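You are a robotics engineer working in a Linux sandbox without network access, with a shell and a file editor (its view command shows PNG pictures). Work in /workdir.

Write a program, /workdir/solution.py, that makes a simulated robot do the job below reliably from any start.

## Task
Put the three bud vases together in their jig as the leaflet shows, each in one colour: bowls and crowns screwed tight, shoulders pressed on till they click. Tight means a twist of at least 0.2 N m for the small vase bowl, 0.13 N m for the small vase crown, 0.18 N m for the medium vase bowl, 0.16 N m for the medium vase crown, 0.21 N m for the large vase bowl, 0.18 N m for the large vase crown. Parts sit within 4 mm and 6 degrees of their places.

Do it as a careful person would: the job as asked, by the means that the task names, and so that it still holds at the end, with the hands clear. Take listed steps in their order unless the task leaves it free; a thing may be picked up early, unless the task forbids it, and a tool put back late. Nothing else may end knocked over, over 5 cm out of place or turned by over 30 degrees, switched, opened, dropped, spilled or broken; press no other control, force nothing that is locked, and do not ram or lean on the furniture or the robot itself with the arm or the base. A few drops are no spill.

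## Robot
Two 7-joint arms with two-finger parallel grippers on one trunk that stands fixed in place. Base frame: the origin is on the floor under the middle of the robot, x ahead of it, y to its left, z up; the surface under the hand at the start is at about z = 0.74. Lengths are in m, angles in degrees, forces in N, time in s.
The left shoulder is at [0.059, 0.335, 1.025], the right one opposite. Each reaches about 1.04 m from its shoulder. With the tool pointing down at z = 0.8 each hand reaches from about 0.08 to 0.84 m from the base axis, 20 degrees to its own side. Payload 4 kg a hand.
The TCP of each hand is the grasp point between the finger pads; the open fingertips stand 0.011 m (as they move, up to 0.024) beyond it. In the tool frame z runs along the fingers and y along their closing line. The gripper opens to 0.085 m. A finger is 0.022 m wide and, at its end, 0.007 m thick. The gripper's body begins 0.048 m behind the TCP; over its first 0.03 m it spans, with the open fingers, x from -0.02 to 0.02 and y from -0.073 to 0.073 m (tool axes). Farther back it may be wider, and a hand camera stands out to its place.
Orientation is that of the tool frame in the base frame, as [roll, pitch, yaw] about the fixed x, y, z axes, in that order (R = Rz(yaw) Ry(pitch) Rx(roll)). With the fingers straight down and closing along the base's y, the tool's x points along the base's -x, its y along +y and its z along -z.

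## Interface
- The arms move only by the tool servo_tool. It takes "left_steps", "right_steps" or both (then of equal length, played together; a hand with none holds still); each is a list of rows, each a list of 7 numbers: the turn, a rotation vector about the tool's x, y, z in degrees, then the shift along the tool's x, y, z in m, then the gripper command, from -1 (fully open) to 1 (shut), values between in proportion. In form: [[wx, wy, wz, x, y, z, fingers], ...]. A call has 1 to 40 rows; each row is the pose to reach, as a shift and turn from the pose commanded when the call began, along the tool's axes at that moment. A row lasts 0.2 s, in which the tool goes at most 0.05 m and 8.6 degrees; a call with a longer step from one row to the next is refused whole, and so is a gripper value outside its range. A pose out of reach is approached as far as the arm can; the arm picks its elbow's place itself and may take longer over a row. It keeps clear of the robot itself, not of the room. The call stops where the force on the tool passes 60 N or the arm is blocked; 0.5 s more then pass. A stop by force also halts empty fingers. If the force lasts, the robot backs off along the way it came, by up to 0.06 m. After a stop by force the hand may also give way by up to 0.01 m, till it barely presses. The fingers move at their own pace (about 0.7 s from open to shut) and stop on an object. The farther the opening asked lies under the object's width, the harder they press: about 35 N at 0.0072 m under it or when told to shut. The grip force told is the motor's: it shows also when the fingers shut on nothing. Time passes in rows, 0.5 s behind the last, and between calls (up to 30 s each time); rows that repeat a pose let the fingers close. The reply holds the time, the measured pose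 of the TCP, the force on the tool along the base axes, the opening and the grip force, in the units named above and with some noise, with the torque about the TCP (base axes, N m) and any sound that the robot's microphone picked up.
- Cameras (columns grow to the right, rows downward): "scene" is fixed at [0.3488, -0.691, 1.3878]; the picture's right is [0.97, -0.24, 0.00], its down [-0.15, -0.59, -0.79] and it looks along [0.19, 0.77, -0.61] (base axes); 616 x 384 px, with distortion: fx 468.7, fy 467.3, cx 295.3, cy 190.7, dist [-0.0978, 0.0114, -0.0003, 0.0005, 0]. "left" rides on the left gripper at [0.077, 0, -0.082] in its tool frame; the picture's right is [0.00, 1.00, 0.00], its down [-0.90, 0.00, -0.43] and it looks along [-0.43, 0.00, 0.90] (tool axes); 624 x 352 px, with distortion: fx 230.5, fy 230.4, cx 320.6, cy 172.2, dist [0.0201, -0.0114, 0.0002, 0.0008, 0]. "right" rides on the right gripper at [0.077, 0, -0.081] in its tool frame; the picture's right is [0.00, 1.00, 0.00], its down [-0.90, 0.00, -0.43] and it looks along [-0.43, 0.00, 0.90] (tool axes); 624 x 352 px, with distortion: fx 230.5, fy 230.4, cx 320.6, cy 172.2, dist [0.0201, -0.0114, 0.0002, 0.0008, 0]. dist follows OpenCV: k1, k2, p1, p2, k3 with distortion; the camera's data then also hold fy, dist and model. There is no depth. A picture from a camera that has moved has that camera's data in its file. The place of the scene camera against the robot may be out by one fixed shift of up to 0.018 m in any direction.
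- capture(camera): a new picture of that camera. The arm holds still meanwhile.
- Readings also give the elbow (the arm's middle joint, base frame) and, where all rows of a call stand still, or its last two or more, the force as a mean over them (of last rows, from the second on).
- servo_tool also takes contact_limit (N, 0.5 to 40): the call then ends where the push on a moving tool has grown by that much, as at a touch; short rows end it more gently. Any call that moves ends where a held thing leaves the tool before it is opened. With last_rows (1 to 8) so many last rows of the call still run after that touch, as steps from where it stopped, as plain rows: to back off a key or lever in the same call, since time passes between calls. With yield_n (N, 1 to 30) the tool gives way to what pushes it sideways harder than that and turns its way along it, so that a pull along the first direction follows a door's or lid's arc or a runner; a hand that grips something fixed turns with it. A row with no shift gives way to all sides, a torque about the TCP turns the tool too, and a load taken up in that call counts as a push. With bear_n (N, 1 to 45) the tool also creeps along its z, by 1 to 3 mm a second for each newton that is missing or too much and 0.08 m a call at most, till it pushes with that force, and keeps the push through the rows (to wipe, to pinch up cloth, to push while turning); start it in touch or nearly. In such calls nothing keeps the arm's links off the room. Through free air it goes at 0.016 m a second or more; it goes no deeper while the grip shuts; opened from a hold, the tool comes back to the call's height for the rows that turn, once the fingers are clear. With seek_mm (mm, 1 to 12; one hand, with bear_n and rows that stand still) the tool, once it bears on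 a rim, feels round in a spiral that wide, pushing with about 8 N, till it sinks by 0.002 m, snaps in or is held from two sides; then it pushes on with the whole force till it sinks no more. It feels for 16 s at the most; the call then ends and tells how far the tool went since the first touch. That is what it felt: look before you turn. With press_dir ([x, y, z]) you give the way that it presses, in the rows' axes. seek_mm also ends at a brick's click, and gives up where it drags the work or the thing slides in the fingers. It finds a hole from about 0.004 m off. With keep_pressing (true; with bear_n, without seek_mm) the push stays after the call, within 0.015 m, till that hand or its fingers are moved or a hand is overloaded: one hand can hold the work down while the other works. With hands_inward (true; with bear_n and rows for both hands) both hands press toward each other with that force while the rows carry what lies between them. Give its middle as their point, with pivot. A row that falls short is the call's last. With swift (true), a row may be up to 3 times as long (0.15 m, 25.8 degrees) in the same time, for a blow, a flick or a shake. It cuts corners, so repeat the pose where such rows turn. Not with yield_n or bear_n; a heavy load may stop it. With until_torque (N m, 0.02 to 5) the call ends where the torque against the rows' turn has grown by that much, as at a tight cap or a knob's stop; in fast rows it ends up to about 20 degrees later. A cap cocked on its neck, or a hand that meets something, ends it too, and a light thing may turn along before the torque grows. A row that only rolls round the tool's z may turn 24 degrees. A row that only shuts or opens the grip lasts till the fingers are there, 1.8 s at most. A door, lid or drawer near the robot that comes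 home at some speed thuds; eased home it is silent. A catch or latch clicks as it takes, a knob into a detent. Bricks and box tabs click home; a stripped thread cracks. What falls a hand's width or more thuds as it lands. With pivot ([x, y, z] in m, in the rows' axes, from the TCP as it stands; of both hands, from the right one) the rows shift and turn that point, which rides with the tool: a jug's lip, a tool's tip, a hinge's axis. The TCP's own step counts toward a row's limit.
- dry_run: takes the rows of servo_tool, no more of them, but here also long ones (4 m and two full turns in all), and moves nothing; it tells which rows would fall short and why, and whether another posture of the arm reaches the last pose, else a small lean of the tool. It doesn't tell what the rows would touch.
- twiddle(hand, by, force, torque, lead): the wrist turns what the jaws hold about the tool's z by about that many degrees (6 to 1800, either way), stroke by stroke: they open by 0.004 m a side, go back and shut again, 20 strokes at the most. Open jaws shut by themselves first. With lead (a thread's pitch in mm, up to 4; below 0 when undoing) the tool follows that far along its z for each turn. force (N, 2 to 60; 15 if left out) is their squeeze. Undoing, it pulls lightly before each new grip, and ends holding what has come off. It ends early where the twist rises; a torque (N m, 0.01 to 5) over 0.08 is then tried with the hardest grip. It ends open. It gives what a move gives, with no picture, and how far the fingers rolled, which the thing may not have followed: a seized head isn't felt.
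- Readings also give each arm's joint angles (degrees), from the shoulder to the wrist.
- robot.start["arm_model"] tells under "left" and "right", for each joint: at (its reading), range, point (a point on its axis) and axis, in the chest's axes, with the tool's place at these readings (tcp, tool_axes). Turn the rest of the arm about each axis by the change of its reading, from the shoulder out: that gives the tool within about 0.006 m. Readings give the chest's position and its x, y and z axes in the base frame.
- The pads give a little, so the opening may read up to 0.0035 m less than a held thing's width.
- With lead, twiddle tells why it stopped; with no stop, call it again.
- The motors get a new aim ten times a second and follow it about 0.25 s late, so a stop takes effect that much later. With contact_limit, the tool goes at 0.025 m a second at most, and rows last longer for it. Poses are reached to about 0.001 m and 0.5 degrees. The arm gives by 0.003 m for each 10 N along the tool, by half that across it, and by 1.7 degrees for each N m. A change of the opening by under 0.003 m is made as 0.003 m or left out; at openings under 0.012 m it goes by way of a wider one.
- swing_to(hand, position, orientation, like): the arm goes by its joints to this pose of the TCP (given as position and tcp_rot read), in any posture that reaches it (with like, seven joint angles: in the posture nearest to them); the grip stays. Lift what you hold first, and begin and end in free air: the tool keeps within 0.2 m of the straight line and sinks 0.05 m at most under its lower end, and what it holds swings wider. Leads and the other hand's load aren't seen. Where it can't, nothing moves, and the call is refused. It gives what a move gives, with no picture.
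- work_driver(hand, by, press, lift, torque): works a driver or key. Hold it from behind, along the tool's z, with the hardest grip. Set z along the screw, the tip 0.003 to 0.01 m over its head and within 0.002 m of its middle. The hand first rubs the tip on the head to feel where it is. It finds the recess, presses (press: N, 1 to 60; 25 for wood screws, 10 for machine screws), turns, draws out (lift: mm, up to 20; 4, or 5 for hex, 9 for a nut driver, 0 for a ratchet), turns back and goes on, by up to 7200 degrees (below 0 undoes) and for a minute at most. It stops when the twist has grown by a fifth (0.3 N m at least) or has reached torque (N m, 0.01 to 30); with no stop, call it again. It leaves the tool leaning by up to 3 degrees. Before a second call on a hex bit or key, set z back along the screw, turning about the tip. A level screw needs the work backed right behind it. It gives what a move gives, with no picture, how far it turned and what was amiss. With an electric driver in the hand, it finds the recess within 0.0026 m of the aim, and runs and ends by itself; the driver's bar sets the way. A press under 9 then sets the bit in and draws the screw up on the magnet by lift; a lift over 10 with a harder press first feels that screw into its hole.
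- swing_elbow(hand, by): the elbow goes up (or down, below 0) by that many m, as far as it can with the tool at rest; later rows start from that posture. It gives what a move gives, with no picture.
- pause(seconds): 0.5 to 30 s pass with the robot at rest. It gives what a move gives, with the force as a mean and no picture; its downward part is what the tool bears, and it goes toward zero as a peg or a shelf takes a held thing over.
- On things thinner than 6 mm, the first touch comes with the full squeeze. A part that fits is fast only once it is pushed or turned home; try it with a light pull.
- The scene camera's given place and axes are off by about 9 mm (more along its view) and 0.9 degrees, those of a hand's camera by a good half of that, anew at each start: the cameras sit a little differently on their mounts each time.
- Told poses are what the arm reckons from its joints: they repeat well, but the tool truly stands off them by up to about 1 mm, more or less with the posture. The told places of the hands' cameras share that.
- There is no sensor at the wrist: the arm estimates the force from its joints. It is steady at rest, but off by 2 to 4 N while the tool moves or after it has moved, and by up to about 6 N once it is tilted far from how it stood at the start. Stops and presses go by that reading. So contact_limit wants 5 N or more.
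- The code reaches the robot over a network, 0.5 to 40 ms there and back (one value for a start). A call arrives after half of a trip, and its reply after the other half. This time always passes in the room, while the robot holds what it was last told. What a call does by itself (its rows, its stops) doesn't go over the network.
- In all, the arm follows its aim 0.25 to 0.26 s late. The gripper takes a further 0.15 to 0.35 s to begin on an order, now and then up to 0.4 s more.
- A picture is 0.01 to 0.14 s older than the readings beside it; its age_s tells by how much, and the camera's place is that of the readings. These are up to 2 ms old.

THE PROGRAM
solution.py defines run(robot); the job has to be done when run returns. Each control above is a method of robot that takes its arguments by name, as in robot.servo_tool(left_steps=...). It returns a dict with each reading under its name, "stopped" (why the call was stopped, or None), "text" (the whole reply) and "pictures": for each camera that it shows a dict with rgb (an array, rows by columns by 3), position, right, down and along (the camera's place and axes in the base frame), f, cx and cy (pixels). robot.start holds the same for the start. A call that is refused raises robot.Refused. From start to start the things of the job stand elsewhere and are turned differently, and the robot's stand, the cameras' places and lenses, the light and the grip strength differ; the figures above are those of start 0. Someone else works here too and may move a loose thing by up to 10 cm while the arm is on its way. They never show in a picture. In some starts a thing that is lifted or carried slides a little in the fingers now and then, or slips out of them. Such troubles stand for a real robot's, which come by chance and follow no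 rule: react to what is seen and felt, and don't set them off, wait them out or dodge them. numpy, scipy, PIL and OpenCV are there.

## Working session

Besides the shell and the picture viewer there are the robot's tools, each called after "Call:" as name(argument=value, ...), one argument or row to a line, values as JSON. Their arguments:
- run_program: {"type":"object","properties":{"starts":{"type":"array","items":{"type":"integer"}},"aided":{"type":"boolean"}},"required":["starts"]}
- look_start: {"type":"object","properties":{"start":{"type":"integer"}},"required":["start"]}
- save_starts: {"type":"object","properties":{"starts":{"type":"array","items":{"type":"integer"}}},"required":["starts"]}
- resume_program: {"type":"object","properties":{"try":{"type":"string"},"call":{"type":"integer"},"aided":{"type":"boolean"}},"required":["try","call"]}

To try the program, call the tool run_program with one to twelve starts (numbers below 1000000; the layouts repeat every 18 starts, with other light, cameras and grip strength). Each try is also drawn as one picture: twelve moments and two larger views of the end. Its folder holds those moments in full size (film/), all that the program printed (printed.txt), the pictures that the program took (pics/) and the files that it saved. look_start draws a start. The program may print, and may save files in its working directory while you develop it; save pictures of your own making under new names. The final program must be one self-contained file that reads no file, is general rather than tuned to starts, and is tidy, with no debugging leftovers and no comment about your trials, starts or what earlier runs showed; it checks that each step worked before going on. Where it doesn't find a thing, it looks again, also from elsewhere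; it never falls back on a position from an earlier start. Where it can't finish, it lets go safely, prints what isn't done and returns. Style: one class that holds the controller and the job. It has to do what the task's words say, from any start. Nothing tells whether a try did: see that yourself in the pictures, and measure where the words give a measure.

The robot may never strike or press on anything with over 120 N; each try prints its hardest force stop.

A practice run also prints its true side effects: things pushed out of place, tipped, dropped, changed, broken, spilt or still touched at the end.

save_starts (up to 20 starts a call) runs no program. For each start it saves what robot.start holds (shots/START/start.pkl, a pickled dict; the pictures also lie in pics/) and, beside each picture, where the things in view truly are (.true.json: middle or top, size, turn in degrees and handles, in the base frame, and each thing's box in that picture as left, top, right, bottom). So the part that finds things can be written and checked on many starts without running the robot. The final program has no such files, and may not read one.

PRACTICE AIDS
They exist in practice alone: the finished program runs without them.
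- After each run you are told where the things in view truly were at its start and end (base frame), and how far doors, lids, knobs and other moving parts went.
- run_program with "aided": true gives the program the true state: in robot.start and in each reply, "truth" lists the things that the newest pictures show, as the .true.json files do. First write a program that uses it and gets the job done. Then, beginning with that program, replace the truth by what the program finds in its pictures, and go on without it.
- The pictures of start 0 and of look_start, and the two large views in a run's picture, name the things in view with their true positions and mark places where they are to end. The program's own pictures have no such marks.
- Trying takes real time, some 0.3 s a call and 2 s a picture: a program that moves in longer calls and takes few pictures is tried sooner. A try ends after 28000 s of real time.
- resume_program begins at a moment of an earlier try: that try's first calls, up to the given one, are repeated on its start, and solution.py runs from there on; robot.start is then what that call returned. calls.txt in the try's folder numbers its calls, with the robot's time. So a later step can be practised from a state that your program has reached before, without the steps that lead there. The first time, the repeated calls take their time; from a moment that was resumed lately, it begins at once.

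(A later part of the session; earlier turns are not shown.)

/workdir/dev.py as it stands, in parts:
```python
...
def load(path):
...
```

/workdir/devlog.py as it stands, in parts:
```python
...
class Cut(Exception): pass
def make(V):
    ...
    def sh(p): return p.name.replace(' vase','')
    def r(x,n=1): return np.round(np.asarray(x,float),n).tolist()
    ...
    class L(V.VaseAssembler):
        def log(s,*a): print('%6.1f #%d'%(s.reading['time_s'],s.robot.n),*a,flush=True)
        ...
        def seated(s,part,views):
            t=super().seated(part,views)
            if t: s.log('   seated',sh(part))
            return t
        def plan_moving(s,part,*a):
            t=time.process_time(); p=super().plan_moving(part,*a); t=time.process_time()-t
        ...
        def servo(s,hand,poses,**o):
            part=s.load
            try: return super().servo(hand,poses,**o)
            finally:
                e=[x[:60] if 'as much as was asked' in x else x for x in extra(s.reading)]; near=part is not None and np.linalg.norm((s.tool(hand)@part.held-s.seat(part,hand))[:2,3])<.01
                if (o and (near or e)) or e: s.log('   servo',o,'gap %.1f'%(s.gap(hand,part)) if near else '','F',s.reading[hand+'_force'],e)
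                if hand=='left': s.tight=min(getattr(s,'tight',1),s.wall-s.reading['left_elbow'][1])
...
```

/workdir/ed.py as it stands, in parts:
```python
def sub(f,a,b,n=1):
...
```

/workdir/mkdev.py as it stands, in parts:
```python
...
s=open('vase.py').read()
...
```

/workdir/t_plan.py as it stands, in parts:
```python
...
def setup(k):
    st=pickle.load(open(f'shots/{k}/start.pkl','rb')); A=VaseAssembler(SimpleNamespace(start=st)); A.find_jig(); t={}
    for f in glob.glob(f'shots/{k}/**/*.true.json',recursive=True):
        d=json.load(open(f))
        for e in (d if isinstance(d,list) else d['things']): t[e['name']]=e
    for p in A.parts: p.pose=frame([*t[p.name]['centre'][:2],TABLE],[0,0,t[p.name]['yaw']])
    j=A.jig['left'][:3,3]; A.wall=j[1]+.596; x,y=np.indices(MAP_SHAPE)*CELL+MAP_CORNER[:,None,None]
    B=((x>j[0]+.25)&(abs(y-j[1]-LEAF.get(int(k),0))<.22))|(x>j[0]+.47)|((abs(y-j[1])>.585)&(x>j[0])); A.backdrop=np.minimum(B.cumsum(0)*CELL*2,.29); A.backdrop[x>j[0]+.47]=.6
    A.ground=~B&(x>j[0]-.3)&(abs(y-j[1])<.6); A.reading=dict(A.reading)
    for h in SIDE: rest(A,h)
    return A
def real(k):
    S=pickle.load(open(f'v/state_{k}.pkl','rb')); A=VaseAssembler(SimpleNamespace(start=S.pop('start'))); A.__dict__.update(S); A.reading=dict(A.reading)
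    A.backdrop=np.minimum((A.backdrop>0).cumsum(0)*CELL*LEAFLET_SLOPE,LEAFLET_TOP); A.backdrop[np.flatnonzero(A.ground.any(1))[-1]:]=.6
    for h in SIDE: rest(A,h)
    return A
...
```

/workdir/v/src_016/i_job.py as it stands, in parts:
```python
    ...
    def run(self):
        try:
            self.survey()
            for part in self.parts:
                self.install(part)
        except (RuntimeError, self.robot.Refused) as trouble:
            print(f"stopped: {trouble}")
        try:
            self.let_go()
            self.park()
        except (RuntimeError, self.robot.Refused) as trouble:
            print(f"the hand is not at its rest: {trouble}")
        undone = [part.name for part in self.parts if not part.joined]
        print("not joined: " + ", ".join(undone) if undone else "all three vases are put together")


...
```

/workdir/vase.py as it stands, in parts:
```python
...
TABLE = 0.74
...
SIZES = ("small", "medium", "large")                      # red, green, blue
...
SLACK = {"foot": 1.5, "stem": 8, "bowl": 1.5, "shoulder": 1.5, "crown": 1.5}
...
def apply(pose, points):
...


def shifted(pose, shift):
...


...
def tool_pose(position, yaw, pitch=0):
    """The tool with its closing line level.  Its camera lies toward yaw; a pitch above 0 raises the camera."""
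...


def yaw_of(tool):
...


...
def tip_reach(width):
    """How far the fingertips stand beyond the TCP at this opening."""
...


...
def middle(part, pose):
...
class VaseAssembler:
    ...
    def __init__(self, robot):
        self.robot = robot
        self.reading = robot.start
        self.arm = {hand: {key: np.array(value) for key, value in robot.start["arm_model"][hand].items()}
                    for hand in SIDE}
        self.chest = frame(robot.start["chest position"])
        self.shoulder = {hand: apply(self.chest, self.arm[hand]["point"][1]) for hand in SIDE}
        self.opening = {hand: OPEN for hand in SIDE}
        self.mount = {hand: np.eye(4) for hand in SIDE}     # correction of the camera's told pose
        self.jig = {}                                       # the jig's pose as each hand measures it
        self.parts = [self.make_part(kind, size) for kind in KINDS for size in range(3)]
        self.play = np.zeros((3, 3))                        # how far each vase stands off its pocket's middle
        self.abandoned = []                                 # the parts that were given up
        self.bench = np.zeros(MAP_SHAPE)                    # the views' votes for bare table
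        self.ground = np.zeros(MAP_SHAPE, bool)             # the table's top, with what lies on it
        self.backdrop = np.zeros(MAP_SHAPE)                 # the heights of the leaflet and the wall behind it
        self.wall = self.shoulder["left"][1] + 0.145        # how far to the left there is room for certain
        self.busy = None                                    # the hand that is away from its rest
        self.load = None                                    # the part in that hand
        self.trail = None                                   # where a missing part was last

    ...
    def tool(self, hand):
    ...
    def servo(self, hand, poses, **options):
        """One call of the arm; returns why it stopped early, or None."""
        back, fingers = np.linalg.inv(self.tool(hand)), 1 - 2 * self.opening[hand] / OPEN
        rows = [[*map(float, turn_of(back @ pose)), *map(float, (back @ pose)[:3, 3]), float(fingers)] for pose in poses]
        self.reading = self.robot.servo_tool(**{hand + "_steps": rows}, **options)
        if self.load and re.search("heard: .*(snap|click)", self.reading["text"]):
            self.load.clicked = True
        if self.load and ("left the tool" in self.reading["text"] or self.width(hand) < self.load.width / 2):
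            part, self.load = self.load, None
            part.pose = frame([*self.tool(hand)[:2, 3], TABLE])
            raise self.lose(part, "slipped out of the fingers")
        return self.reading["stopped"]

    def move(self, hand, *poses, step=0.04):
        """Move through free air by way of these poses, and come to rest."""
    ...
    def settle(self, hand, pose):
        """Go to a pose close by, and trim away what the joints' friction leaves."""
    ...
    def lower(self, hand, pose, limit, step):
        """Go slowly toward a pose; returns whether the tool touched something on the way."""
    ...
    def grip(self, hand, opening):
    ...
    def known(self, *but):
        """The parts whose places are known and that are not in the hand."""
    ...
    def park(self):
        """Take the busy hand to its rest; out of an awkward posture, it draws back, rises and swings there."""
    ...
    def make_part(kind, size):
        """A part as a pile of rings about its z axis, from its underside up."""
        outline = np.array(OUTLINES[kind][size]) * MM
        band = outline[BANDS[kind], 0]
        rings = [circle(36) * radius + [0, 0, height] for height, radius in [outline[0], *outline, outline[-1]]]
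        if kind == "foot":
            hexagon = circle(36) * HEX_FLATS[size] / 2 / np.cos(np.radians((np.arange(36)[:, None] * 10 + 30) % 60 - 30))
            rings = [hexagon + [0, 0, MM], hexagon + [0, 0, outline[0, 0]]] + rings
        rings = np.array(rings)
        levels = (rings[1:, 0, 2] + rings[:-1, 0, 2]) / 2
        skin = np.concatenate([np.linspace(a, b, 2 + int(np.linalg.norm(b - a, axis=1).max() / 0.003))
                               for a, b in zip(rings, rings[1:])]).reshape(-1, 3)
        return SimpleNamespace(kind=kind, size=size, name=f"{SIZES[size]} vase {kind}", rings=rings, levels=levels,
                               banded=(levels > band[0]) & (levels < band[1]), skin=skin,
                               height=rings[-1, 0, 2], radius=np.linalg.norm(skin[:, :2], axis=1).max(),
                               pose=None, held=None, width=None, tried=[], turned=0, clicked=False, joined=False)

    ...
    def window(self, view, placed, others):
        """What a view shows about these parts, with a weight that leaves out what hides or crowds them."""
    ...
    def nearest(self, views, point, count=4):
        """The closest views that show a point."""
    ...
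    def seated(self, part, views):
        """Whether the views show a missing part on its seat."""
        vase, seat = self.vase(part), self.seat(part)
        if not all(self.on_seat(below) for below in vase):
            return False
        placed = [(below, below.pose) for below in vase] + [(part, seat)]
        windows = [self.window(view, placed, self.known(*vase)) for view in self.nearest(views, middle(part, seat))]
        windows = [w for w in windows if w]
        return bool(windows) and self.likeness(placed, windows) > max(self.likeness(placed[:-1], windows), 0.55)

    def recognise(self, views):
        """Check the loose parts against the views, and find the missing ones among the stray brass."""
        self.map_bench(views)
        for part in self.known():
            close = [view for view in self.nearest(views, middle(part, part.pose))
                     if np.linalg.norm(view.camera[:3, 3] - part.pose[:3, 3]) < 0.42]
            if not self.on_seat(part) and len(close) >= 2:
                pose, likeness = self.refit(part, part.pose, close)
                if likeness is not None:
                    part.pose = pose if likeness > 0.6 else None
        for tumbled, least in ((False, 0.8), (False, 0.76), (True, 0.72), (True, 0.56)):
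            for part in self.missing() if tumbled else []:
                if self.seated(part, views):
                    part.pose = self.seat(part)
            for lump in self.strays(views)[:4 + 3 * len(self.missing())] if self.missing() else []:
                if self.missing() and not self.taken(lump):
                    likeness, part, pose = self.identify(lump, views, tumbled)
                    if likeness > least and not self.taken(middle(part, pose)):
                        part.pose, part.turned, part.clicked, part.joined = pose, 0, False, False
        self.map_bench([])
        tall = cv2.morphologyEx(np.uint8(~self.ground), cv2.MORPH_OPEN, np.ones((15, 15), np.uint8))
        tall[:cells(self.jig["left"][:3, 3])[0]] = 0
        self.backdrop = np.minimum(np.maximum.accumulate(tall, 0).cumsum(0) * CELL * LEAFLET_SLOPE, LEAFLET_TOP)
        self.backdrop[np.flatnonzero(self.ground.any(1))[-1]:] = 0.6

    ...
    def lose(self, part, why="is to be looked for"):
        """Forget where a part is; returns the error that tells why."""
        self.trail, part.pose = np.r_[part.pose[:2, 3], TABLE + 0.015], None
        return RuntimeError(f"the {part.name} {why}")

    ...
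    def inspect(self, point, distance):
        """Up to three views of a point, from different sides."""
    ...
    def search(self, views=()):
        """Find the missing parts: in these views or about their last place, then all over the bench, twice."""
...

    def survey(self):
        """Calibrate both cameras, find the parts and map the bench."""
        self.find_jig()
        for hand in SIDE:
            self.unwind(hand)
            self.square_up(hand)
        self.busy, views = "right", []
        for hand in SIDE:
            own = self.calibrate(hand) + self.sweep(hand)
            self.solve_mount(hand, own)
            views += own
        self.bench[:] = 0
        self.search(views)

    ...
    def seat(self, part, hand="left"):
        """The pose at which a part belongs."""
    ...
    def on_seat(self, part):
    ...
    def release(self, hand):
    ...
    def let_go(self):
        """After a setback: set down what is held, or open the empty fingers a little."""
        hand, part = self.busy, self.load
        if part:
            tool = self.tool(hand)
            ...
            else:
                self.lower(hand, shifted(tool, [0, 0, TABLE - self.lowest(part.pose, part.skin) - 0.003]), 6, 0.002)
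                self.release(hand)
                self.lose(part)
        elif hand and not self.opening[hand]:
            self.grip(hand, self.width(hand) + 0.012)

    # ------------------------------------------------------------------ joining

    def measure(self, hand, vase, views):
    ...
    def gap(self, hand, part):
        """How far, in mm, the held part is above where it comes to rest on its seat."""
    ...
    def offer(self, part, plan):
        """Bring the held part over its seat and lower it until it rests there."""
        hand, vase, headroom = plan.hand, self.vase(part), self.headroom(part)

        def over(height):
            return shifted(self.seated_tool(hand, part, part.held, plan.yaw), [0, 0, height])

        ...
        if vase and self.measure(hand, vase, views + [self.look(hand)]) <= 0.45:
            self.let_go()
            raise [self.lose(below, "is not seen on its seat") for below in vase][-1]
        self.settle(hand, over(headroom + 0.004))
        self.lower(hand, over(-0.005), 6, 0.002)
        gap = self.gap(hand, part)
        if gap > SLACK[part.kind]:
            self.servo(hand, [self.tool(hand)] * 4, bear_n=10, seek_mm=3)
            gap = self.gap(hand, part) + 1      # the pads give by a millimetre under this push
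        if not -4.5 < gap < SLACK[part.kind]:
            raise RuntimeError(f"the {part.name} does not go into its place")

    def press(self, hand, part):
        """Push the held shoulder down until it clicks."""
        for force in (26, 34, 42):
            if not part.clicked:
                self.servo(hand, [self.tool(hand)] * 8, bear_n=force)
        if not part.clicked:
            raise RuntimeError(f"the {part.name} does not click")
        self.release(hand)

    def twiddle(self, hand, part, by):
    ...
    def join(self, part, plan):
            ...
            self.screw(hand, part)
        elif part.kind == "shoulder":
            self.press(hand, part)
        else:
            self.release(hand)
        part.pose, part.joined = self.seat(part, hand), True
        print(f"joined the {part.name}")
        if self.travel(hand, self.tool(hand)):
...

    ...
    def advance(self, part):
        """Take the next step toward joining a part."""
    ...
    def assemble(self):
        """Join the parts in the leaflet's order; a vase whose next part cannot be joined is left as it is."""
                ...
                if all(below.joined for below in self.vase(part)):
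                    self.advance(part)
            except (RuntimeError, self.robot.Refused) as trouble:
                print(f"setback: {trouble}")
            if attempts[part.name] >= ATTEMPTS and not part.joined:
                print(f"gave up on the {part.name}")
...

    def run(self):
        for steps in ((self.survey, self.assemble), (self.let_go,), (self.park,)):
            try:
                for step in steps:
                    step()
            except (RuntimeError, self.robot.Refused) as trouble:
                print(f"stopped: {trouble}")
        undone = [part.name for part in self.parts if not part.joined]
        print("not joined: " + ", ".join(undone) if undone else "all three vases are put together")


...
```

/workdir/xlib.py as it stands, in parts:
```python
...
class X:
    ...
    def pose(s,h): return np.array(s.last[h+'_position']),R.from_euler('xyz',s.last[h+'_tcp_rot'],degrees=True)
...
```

View /workdir/v/a.png

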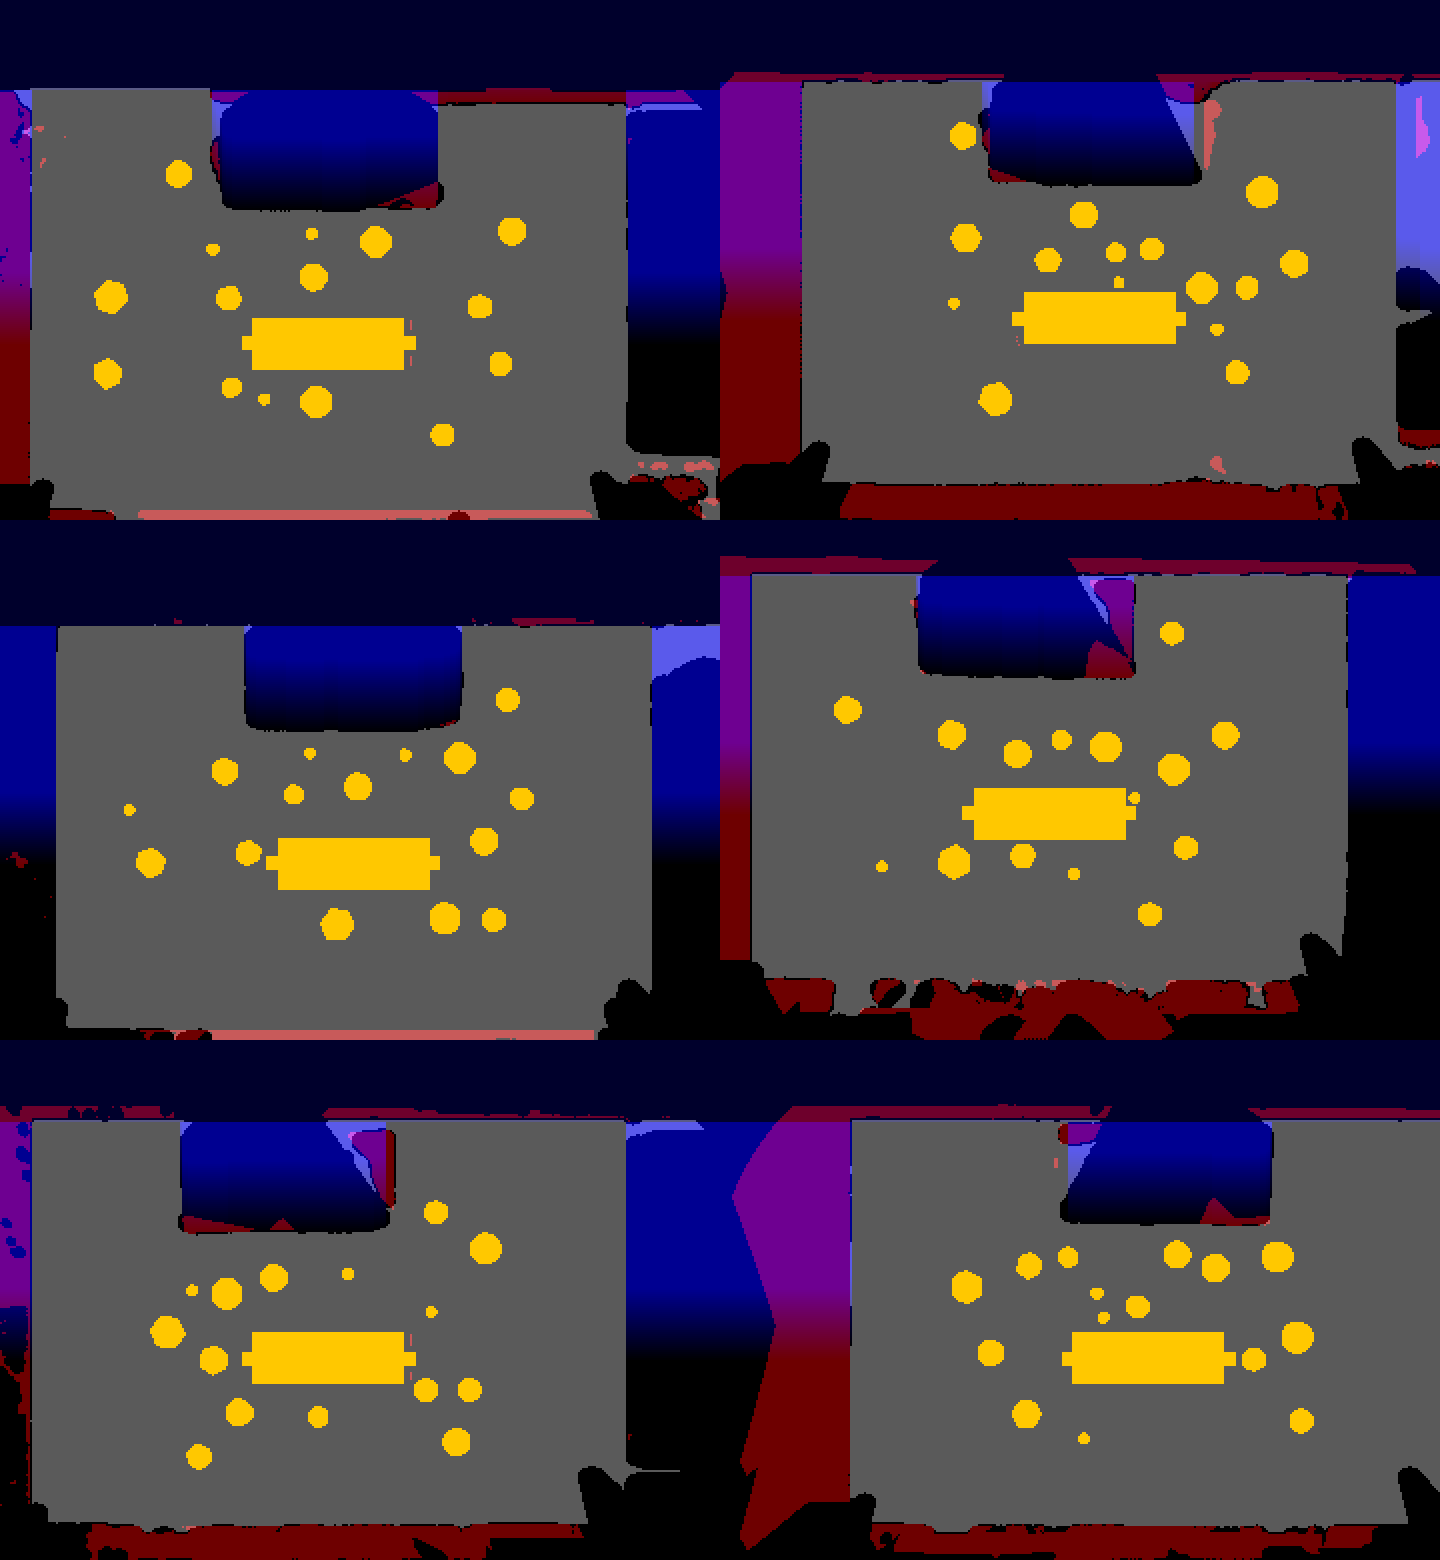

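```bash
cd /workdir && python3 - <<'E'
from ed import sub
sub('d_see.py','tried=[], turned=0, clicked=False, joined=False)','tried=[], offers=0, turned=0, clicked=False,\n                               joined=False)')
sub('b_move.py','''        if self.load and re.search("heard: .*(snap|click)", self.reading["text"]):
            self.load.clicked = True
''','')
sub('e_find.py','''        """Whether the views show a missing part on its seat."""''','''        """Whether the views show a part on its seat, as the top of its vase; None if they do not show the place."""''')
sub('e_find.py','''        windows = [self.window(view, placed, self.known(*vase)) for view in self.nearest(views, middle(part, seat))]
        windows = [w for w in windows if w]
        return bool(windows) and self.likeness(placed, windows) > max(self.likeness(placed[:-1], windows), 0.55)
''','''        views, others = self.nearest(views, middle(part, seat)), self.known(part, *vase)
        windows = [w for w in (self.window(view, placed, others) for view in views) if w]
        if not windows:
            return None
        return bool(self.likeness(placed, windows) > max(self.likeness(placed[:-1], windows), 0.5))
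''')
sub('e_find.py','''part.pose, part.turned, part.clicked, part.joined = pose, 0, False, False''','''part.pose, part.turned, part.clicked = pose, 0, False''')
sub('e_find.py','''        self.trail, part.pose = np.r_[part.pose[:2, 3], TABLE + 0.015], None
''','''        self.trail, part.pose, part.joined = np.r_[part.pose[:2, 3], TABLE + 0.015], None, False
''')
sub('e_find.py','''    def survey(self):''','''    def review(self):
        """Look the vases over from well above; the parts that are not seen in them are lost."""
        self.park()
        views = self.inspect(self.jig["left"][:3, 3] + [0, 0, 0.1], 0.2)
        for size in range(3):
            vase = [part for part in self.parts[size::3] if self.on_seat(part)]
            while vase and self.seated(vase[-1], views) is False:
                print(self.lose(vase.pop(), "is not seen in its vase"))

    def survey(self):''')
sub('h_join.py','''            self.let_go()
            raise [self.lose(below, "is not seen on its seat") for below in vase][-1]
''','''            self.let_go()
            self.review()
            raise RuntimeError(f"the {SIZES[part.size]} vase does not look as it should")
''')
sub('h_join.py','''        """Bring the held part over its seat and lower it until it rests there."""''','''        """Bring the held part over its seat and lower it until it rests there.

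        Feeling round for the seat may rock a tall vase, so there a fresh grip is tried first.
        """''')
sub('h_join.py','''        gap = self.gap(hand, part)
        if gap > SLACK[part.kind]:
''','''        gap, part.offers = self.gap(hand, part), part.offers + 1
        if gap > SLACK[part.kind] and (len(vase) < 2 or part.offers % 2 == 0):
''')
sub('h_join.py','''        if not -4.5 < gap < SLACK[part.kind]:
''','''        if not -4.5 < gap < SLACK[part.kind] or np.linalg.norm((self.tool(hand) - over(0))[:2, 3]) > 0.0045:
''')
sub('h_join.py','''        """Push the held shoulder down until it clicks."""
        for force in (26, 34, 42):
            if not part.clicked:
                self.servo(hand, [self.tool(hand)] * 8, bear_n=force)
        if not part.clicked:
            raise RuntimeError(f"the {part.name} does not click")
        self.release(hand)
''','''        """Push on a shoulder's neck with the shut fingers until it clicks."""
        touch = tool_pose(apply(part.pose, [0, 0, part.height + tip_reach(0)]), yaw_of(self.tool(hand)))
        self.settle(hand, shifted(touch, [0, 0, 0.008]))
        self.grip(hand, 0)
        met = self.lower(hand, shifted(touch, [0, 0, -0.008]), 6, 0.002)
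        for force in (28, 36, 44):
            if met and not part.clicked:
                self.servo(hand, [self.tool(hand)] * 8, bear_n=force)
                part.clicked = bool(re.search("heard: .*(snap|click)", self.reading["text"]))
        self.move(hand, shifted(touch, [0, 0, 0.02]), step=0.01)
        if not part.clicked:
            raise self.lose(part, "does not click")
''')
sub('h_join.py','''        elif part.kind == "shoulder":
            self.press(hand, part)
        else:
            self.release(hand)
        part.pose, part.joined = self.seat(part, hand), True
''','''        else:
            self.release(hand)
        part.pose = self.seat(part, hand)
        if part.kind == "shoulder":
            self.press(hand, part)
        part.joined = True
''')
sub('i_job.py','''                    self.advance(part)
            except (RuntimeError, self.robot.Refused) as trouble:''','''                    self.advance(part)
                if part.joined and len(due) == 1:
                    self.review()
            except self.troubles as trouble:''')
sub('i_job.py','''        for steps in ((self.survey, self.assemble), (self.let_go,), (self.park,)):
            try:
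                for step in steps:
                    step()
            except (RuntimeError, self.robot.Refused) as trouble:
                print(f"stopped: {trouble}")
        undone = [part.name for part in self.parts if not part.joined]
''','''        try:
            self.survey()
            self.assemble()
        except self.troubles as trouble:
            print(f"stopped: {trouble}")
        undone = [part.name for part in self.parts if not part.joined]
        for step in (self.let_go, self.park) if undone else ():
            with suppress(*self.troubles):
                step()
''')
sub('b_move.py','''        self.reading = robot.start
''','''        self.troubles = (RuntimeError, ValueError, robot.Refused)
        self.reading = robot.start
''')
sub('devlog.py','''            t=super().seated(part,views)
            if t: s.log('   seated',sh(part))
            return t
''','''            s.ls=[]; t=super().seated(part,views)
            if s.ls: s.log('   seated',sh(part),t,r(s.ls,2))
            return t
        def likeness(s,*a):
            l=super().likeness(*a); s.ls=getattr(s,'ls',[])[-3:]+[l]; return l
''')
sub('devlog.py',"if (o and (near or e)) or e:","if (o and (near or e)) or e or 'bear_n' in o:")
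sub('devlog.py',"if near else '','F'","if near else 'z %.4f'%s.tool(hand)[2,3],'F'")
for f in ('t_plan.py',): sub(f,"SimpleNamespace(start=st)","SimpleNamespace(start=st,Refused=KeyError)"); sub(f,"start=S.pop('start'))","start=S.pop('start'),Refused=KeyError)")
E
python3 mkdev.py; python3 lint.py; sed -n '/def press/,/def twiddle/p' vase.py
```

```text
long lines: [300, 620, 833, 904, 932, 1019, 1124, 1141, 1144, 1279]
    def press(self, hand, part):
        """Push on a shoulder's neck with the shut fingers until it clicks."""
        touch = tool_pose(apply(part.pose, [0, 0, part.height + tip_reach(0)]), yaw_of(self.tool(hand)))
        self.settle(hand, shifted(touch, [0, 0, 0.008]))
        self.grip(hand, 0)
        met = self.lower(hand, shifted(touch, [0, 0, -0.008]), 6, 0.002)
        for force in (28, 36, 44):
            if met and not part.clicked:
                self.servo(hand, [self.tool(hand)] * 8, bear_n=force)
                part.clicked = bool(re.search("heard: .*(snap|click)", self.reading["text"]))
        self.move(hand, shifted(touch, [0, 0, 0.02]), step=0.01)
        if not part.clicked:
            raise self.lose(part, "does not click")

    def twiddle(self, hand, part, by):
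```

Call:
run_program(
  starts=[12,16,11,14],
  aided=true,
)

```text
start 12: the program ran to its end; ended at 1194 s after 446 calls; force stops 0; side effects: none; picture: runs/018_start12/film.png
truly, at the start (base frame, m): small vase foot middle [0.365, 0.338, 0.768], turned 101.0 degrees; small vase stem middle [0.654, -0.125, 0.75], turned 65.0 degrees; medium vase foot middle [0.558, 0.309, 0.771], turned 144.0 degrees; medium vase stem middle [0.697, 0.353, 0.751], turned -176.0 degrees; large vase foot middle [0.614, 0.402, 0.774], turned 114.0 degrees; large vase stem middle [0.732, 0.042, 0.753], turned 13.0 degrees; small vase bowl middle [0.498, -0.115, 0.757], turned -43.0 degrees; small vase shoulder middle [0.499, -0.202, 0.759], turned 101.0 degrees; small vase crown middle [0.445, 0.101, 0.754], turned 147.0 degrees; medium vase bowl middle [0.394, -0.177, 0.759], turned -110.0 degrees; medium vase shoulder middle [0.454, 0.258, 0.762], turned -47.0 degrees; medium vase crown middle [0.853, -0.135, 0.755], turned 74.0 degrees; large vase bowl middle [0.78, -0.234, 0.761], turned -172.0 degrees; large vase shoulder middle [0.692, 0.283, 0.764], turned 57.0 degrees; large vase crown middle [0.724, 0.191, 0.757], turned 32.0 degrees; leaflet middle [0.911, 0.157, 0.873], turned -89.0 degrees
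truly, at the end (base frame, m): small vase foot middle [0.562, 0.18, 0.778], turned 89.0 degrees; medium vase foot middle [0.562, 0.08, 0.781], turned 151.0 degrees; large vase foot middle [0.562, -0.02, 0.784], turned 91.0 degrees; small vase bowl middle [0.562, 0.18, 0.816], turned 14.0 degrees; small vase shoulder middle [0.562, 0.18, 0.848], turned 150.0 degrees; small vase crown middle [0.562, 0.18, 0.875], turned -144.0 degrees; medium vase bowl middle [0.562, 0.08, 0.825], turned -81.0 degrees; medium vase shoulder middle [0.562, 0.08, 0.861], turned -36.0 degrees; medium vase crown middle [0.562, 0.08, 0.892], turned 91.0 degrees; large vase bowl middle [0.562, -0.02, 0.833], turned -154.0 degrees; large vase shoulder middle [0.562, -0.02, 0.875], turned 37.0 degrees; large vase crown middle [0.562, -0.02, 0.91], turned 45.0 degrees; leaflet middle [0.911, 0.157, 0.873], turned -89.0 degrees
all three vases are put together
1194.3 #446 END real 2011s cpu 32s elbow-wall 0.109 {'servo_tool': (327, 909), 'swing_to': (4, 8), 'capture': (106, 128), 'twiddle': (9, 924)}

start 16: the program ran to its end; ended at 1247 s after 467 calls; force stops 0; side effects: none; picture: runs/018_start16/film.png
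truly, at the start (base frame, m): small vase foot middle [0.528, 0.289, 0.768], turned -32.0 degrees; small vase stem middle [0.774, 0.249, 0.75], turned 24.0 degrees; medium vase foot middle [0.623, 0.452, 0.771], turned -144.0 degrees; medium vase stem middle [0.459, 0.031, 0.751], turned 175.0 degrees; large vase foot middle [0.67, 0.335, 0.774], turned 119.0 degrees; large vase stem middle [0.701, -0.008, 0.753], turned -32.0 degrees; small vase bowl middle [0.45, -0.332, 0.757], turned -108.0 degrees; small vase shoulder middle [0.782, -0.371, 0.759], turned -87.0 degrees; small vase crown middle [0.782, 0.117, 0.754], turned 177.0 degrees; medium vase bowl middle [0.439, -0.03, 0.759], turned 83.0 degrees; medium vase shoulder middle [0.52, -0.234, 0.762], turned 111.0 degrees; medium vase crown middle [0.666, -0.31, 0.755], turned -118.0 degrees; large vase bowl middle [0.764, -0.106, 0.761], turned -180.0 degrees; large vase shoulder middle [0.728, -0.224, 0.764], turned -92.0 degrees; large vase crown middle [0.92, 0.262, 0.757], turned 27.0 degrees
truly, at the end (base frame, m): small vase foot middle [0.562, 0.08, 0.778], turned -32.0 degrees; medium vase foot middle [0.561, -0.02, 0.781], turned -150.0 degrees; large vase foot middle [0.562, -0.121, 0.784], turned 90.0 degrees; large vase stem middle [0.561, -0.12, 0.799], turned -57.0 degrees; small vase bowl middle [0.562, 0.08, 0.816], turned -168.0 degrees; small vase shoulder middle [0.562, 0.08, 0.848], turned -71.0 degrees; small vase crown middle [0.562, 0.08, 0.875], turned -143.0 degrees; medium vase bowl middle [0.561, -0.02, 0.825], turned 39.0 degrees; medium vase shoulder middle [0.561, -0.02, 0.861], turned 78.0 degrees; medium vase crown middle [0.561, -0.02, 0.892], turned -121.0 degrees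; large vase bowl middle [0.562, -0.121, 0.833], turned 171.0 degrees; large vase shoulder middle [0.562, -0.121, 0.875], turned -117.0 degrees; large vase crown middle [0.562, -0.121, 0.91], turned 6.0 degrees; leaflet middle [0.93, -0.054, 0.873], turned -91.0 degrees
all three vases are put together
1246.6 #467 END real 2075s cpu 31s elbow-wall 0.164 {'servo_tool': (341, 952), 'swing_to': (7, 20), 'capture': (110, 132), 'twiddle': (9, 931)}

start 11: the program ran to its end; ended at 1259 s after 483 calls; force stops 0; side effects: none; picture: runs/018_start11/film.png
truly, at the start (base frame, m): small vase foot middle [0.646, 0.48, 0.768], turned 43.0 degrees; small vase stem middle [0.748, 0.078, 0.75], turned -145.0 degrees; medium vase foot middle [0.732, 0.456, 0.771], turned -54.0 degrees; medium vase stem middle [0.717, 0.123, 0.751], turned 147.0 degrees; large vase foot middle [0.551, 0.321, 0.774], turned -18.0 degrees; large vase stem middle [0.403, 0.191, 0.753], turned -25.0 degrees; small vase bowl middle [0.401, -0.337, 0.757], turned 99.0 degrees; small vase shoulder middle [0.51, -0.277, 0.759], turned 49.0 degrees; small vase crown middle [0.697, -0.114, 0.754], turned -108.0 degrees; medium vase bowl middle [0.551, -0.189, 0.759], turned -27.0 degrees; medium vase shoulder middle [0.679, 0.019, 0.762], turned -121.0 degrees; medium vase crown middle [0.873, -0.238, 0.755], turned -154.0 degrees; large vase bowl middle [0.644, -0.251, 0.761], turned -31.0 degrees; large vase shoulder middle [0.709, -0.411, 0.764], turned -174.0 degrees; large vase crown middle [0.754, 0.351, 0.757], turned 76.0 degrees
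truly, at the end (base frame, m): small vase foot middle [0.562, 0.129, 0.778], turned 30.0 degrees; small vase stem middle [0.562, 0.13, 0.789], turned -95.0 degrees; medium vase foot middle [0.562, 0.03, 0.781], turned -90.0 degrees; medium vase stem middle [0.562, 0.03, 0.794], turned 166.0 degrees; large vase foot middle [0.562, -0.07, 0.784], turned -30.0 degrees; small vase bowl middle [0.562, 0.129, 0.816], turned 132.0 degrees; small vase shoulder middle [0.562, 0.129, 0.848], turned 97.0 degrees; small vase crown middle [0.562, 0.129, 0.875], turned -29.0 degrees; medium vase bowl middle [0.562, 0.03, 0.824], turned -107.0 degrees; medium vase shoulder middle [0.562, 0.03, 0.861], turned -98.0 degrees; medium vase crown middle [0.562, 0.03, 0.892], turned 165.0 degrees; large vase bowl middle [0.562, -0.07, 0.833], turned -40.0 degrees; large vase shoulder middle [0.562, -0.07, 0.875], turned 147.0 degrees; large vase crown middle [0.562, -0.07, 0.91], turned 75.0 degrees; leaflet middle [0.909, 0.039, 0.873], turned -93.0 degrees
all three vases are put together
1258.5 #483 END real 2116s cpu 36s elbow-wall 0.172 {'servo_tool': (359, 960), 'swing_to': (6, 12), 'capture': (109, 130), 'twiddle': (9, 967)}

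start 14: the program ran to its end; ended at 1207 s after 461 calls; force stops 0; side effects: none; picture: runs/018_start14/film.png
truly, at the start (base frame, m): small vase foot middle [0.481, 0.223, 0.768], turned 47.0 degrees; small vase stem middle [0.731, 0.229, 0.75], turned 174.0 degrees; medium vase foot middle [0.681, 0.131, 0.771], turned -76.0 degrees; medium vase stem middle [0.782, 0.139, 0.751], turned 159.0 degrees; large vase foot middle [0.553, 0.116, 0.774], turned 79.0 degrees; large vase stem middle [0.689, -0.177, 0.753], turned 174.0 degrees; small vase bowl middle [0.396, -0.352, 0.757], turned 135.0 degrees; small vase shoulder middle [0.406, -0.265, 0.759], turned 0.0 degrees; small vase crown middle [0.748, -0.206, 0.754], turned 107.0 degrees; medium vase bowl middle [0.375, -0.158, 0.759], turned 118.0 degrees; medium vase shoulder middle [0.714, -0.358, 0.762], turned 160.0 degrees; medium vase crown middle [0.73, -0.282, 0.755], turned 4.0 degrees; large vase bowl middle [0.893, -0.471, 0.761], turned 166.0 degrees; large vase shoulder middle [0.593, -0.4, 0.764], turned 78.0 degrees; large vase crown middle [0.877, 0.165, 0.757], turned 126.0 degrees
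truly, at the end (base frame, m): small vase foot middle [0.562, -0.02, 0.778], turned 91.0 degrees; small vase stem middle [0.561, -0.02, 0.789], turned -175.0 degrees; medium vase foot middle [0.562, -0.12, 0.781], turned -29.0 degrees; medium vase stem middle [0.561, -0.12, 0.794], turned -154.0 degrees; large vase foot middle [0.562, -0.22, 0.784], turned 30.0 degrees; large vase stem middle [0.561, -0.219, 0.799], turned 177.0 degrees; small vase bowl middle [0.562, -0.02, 0.816], turned 134.0 degrees; small vase shoulder middle [0.562, -0.02, 0.848], turned -14.0 degrees; small vase crown middle [0.562, -0.02, 0.875], turned 63.0 degrees; medium vase bowl middle [0.562, -0.12, 0.825], turned 89.0 degrees; medium vase shoulder middle [0.562, -0.12, 0.861], turned 124.0 degrees; medium vase crown middle [0.562, -0.12, 0.893], turned 0.0 degrees; large vase bowl middle [0.562, -0.22, 0.833], turned -170.0 degrees; large vase shoulder middle [0.562, -0.22, 0.875], turned 41.0 degrees; large vase crown middle [0.562, -0.22, 0.91], turned 24.0 degrees; leaflet middle [0.926, -0.12, 0.873], turned -90.0 degrees
all three vases are put together
1206.9 #461 END real 2047s cpu 36s elbow-wall 0.150 {'servo_tool': (339, 906), 'swing_to': (7, 17), 'capture': (106, 120), 'twiddle': (9, 959)}
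```

```bash
cd /workdir; rm -rf v/src_018; cp -r src v/src_018; cat > sm.sh <<'E'
#!/bin/bash
# the unusual lines of the logs
for r in "$@"; do echo "== $r"; grep -v "confirm 0\.[89]\|^joined\|square_up\|PICK\|measure 0\.[789]\|gap -\?0\.[0-9] .*touch\|bear_n': 5\|jig \[\|recognise 22 views.*missing \[\]\|strokes: [456]'\]\|rose to the torque\|limit': 6} z .*touch" $r/log.txt | cut -c1-200; done
E
chmod +x sm.sh; ./sm.sh runs/018_*; grep -h "twiddle 1260\|twiddle 900" runs/018*/log.txt | awk '{print $4,$7,$9,$10,$11,$12}' | tr '\n' ' '
```

```text
== runs/018_start11
 225.5 #125    confirm 0.63 [-0.9, -0.3] err[-0.8, -0.3, -0.4] tilt 0 w 0.0363
 231.2 #131    confirm 0.73 [0.5, -0.3] err[-0.4, -0.6, -0.4] tilt 0 w 0.0201
 250.5 #144    confirm 0.75 [-1.0, 0.2] err[0.2, 0.7, 0.4] tilt 0 w 0.0363
 278.9 #163    confirm 0.69 [-1.6, 0.9] err[-2.1, 1.1, 0.0] tilt 0 w 0.0363
 798.5 #313    servo {'bear_n': 28} z 0.8911 F [-6.9, 2.4, 28.2] ['heard: snap']
 839.4 #343    servo {'bear_n': 28} z 0.9067 F [-5.4, 4.5, 27.3] ['heard: snap']
 887.2 #373    servo {'bear_n': 28} z 0.9230 F [-2.9, -3.5, 28.7] ['heard: snap']
1258.5 #483    seated small crown True [0.72, 0.34]
1258.5 #483    seated medium crown True [0.81, 0.45]
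1258.5 #483    seated large crown True [0.82, 0.15]
all three vases are put together
1258.5 #483 END real 2116s cpu 36s elbow-wall 0.172 {'servo_tool': (359, 960), 'swing_to': (6, 12), 'capture': (109, 130), 'twiddle': (9, 967)}
== runs/018_start12
 254.9 #145    confirm 0.78 [-0.1, 0.2] err[-0.6, 0.3, 0.4] tilt 0 w 0.0363
 311.1 #175    confirm 0.69 [-0.9, -0.8] err[-1.9, -0.5, 0.0] tilt 0 w 0.0363
 784.5 #302    servo {'bear_n': 28} z 0.8908 F [-6.7, 2.9, 27.7] ['heard: snap']
 821.3 #328    servo {'bear_n': 28} z 0.9066 F [-6.8, 3.6, 28.2] ['heard: snap']
 858.7 #352    servo {'bear_n': 28} z 0.9224 F [-5.1, 4.6, 27.4] ['heard: snap']
1194.3 #446    seated small crown True [0.69, 0.34]
1194.3 #446    seated medium crown True [0.84, 0.52]
1194.3 #446    seated large crown True [0.82, 0.22]
all three vases are put together
1194.3 #446 END real 2011s cpu 32s elbow-wall 0.109 {'servo_tool': (327, 909), 'swing_to': (4, 8), 'capture': (106, 128), 'twiddle': (9, 924)}
== runs/018_start14
 172.2 #97    confirm 0.79 [0.1, -0.1] err[-0.8, 1.1, -0.2] tilt 0 dyaw 0.3 w 0.0075
 268.4 #153    confirm 0.78 [-0.3, 0.2] err[-0.3, 1.6, 0.4] tilt 0 w 0.0363
 304.3 #174    confirm 0.74 [-2.4, -0.1] err[-2.5, 0.1, 0.0] tilt 0 w 0.0369
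 777.4 #310    servo {'bear_n': 28} z 0.8911 F [-3.7, -2.0, 28.1] ['heard: snap']
 816.9 #336    servo {'bear_n': 28} z 0.9071 F [-5.2, -3.1, 28.9] ['heard: snap']
 852.5 #359    servo {'bear_n': 28} z 0.9231 F [-5.6, -2.0, 27.4] ['heard: snap']
1206.9 #461    seated small crown True [0.74, 0.26]
1206.9 #461    seated medium crown True [0.84, 0.51]
1206.9 #461    seated large crown True [0.75, 0.29]
all three vases are put together
1206.9 #461 END real 2047s cpu 36s elbow-wall 0.150 {'servo_tool': (339, 906), 'swing_to': (7, 17), 'capture': (106, 120), 'twiddle': (9, 959)}
== runs/018_start16
 152.7 #86    servo {'contact_limit': 6} gap 3.8 F [-1.8, 0.8, -1.1] ['stopped in row 6  touch']
 236.5 #129    confirm 0.79 [-0.3, 0.8] err[-0.9, 1.3, 0.4] tilt 0 w 0.0365
 273.8 #152    confirm 0.72 [-2.1, -1.7] err[-3.1, -2.1, 0.0] tilt 0 w 0.0367
 756.4 #289    servo {'bear_n': 28} z 0.8910 F [-4.8, -5.4, 27.9] ['heard: snap']
 799.7 #321    servo {'bear_n': 28} z 0.9070 F [-4.8, -5.7, 28.9] ['heard: snap']
 808.3 #327    confirm LOST -0.13838375
setback: the large vase shoulder is not where it was
 824.9 #333 recognise 3 views 0s missing [] moved []
 824.9 #333    found large shoulder [0.729, -0.315, 0.74] tilt 0 err[-0.5, -0.2, 0.1] tilt 0
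 858.8 #356    servo {'bear_n': 28} z 0.9227 F [-6.4, -2.4, 28.9] ['heard: snap']
1246.6 #467    seated small crown True [0.73, 0.19]
1246.6 #467    seated medium crown True [0.84, 0.52]
1246.6 #467    seated large crown True [0.79, 0.31]
all three vases are put together
1246.6 #467 END real 2075s cpu 31s elbow-wall 0.164 {'servo_tool': (341, 952), 'swing_to': (7, 20), 'capture': (110, 132), 'twiddle': (9, 931)}
1260 840.0', 6']    1260 199.0', 4', 'stopped: the twist 1260 760.0', 5']    1260 322.0', 4', 'stopped: the twist 1260 780.0', 5']    1260 193.0', 4', 'stopped: the twist 900 622.0', 6', 'stopped: the twist 900 619.0', 6', 'stopped: the twist 900 612.0', 6', 'stopped: the twist 1260 840.0', 6']    1260 140.0', 3', 'stopped: the twist 1260 840.0', 6']    1260 144.0', 3', 'stopped: the twist 1260 770.0', 5']    1260 200.0', 4', 'stopped: the twist 900 612.0', 6', 'stopped: the twist 900 609.0', 6', 'stopped: the twist 900 611.0', 6', 'stopped: the twist 1260 770.0', 5']    1260 244.0', 4', 'stopped: the twist 1260 790.0', 5']    1260 200.0', 4', 'stopped: the twist 1260 810.0', 6']    1260 181.0', 4', 'stopped: the twist 900 610.0', 6', 'stopped: the twist 900 629.0', 6', 'stopped: the twist 900 592.0', 6', 'stopped: the twist 1260 750.0', 5']    1260 270.0', 4', 'stopped: the twist 1260 770.0', 5']    1260 200.0', 4', 'stopped: the twist 1260 790.0', 5']    1260 193.0', 4', 'stopped: the twist 900 622.0', 6', 'stopped: the twist 900 610.0', 6', 'stopped: the twist 900 629.0', 6', 'stopped: the twist 
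```

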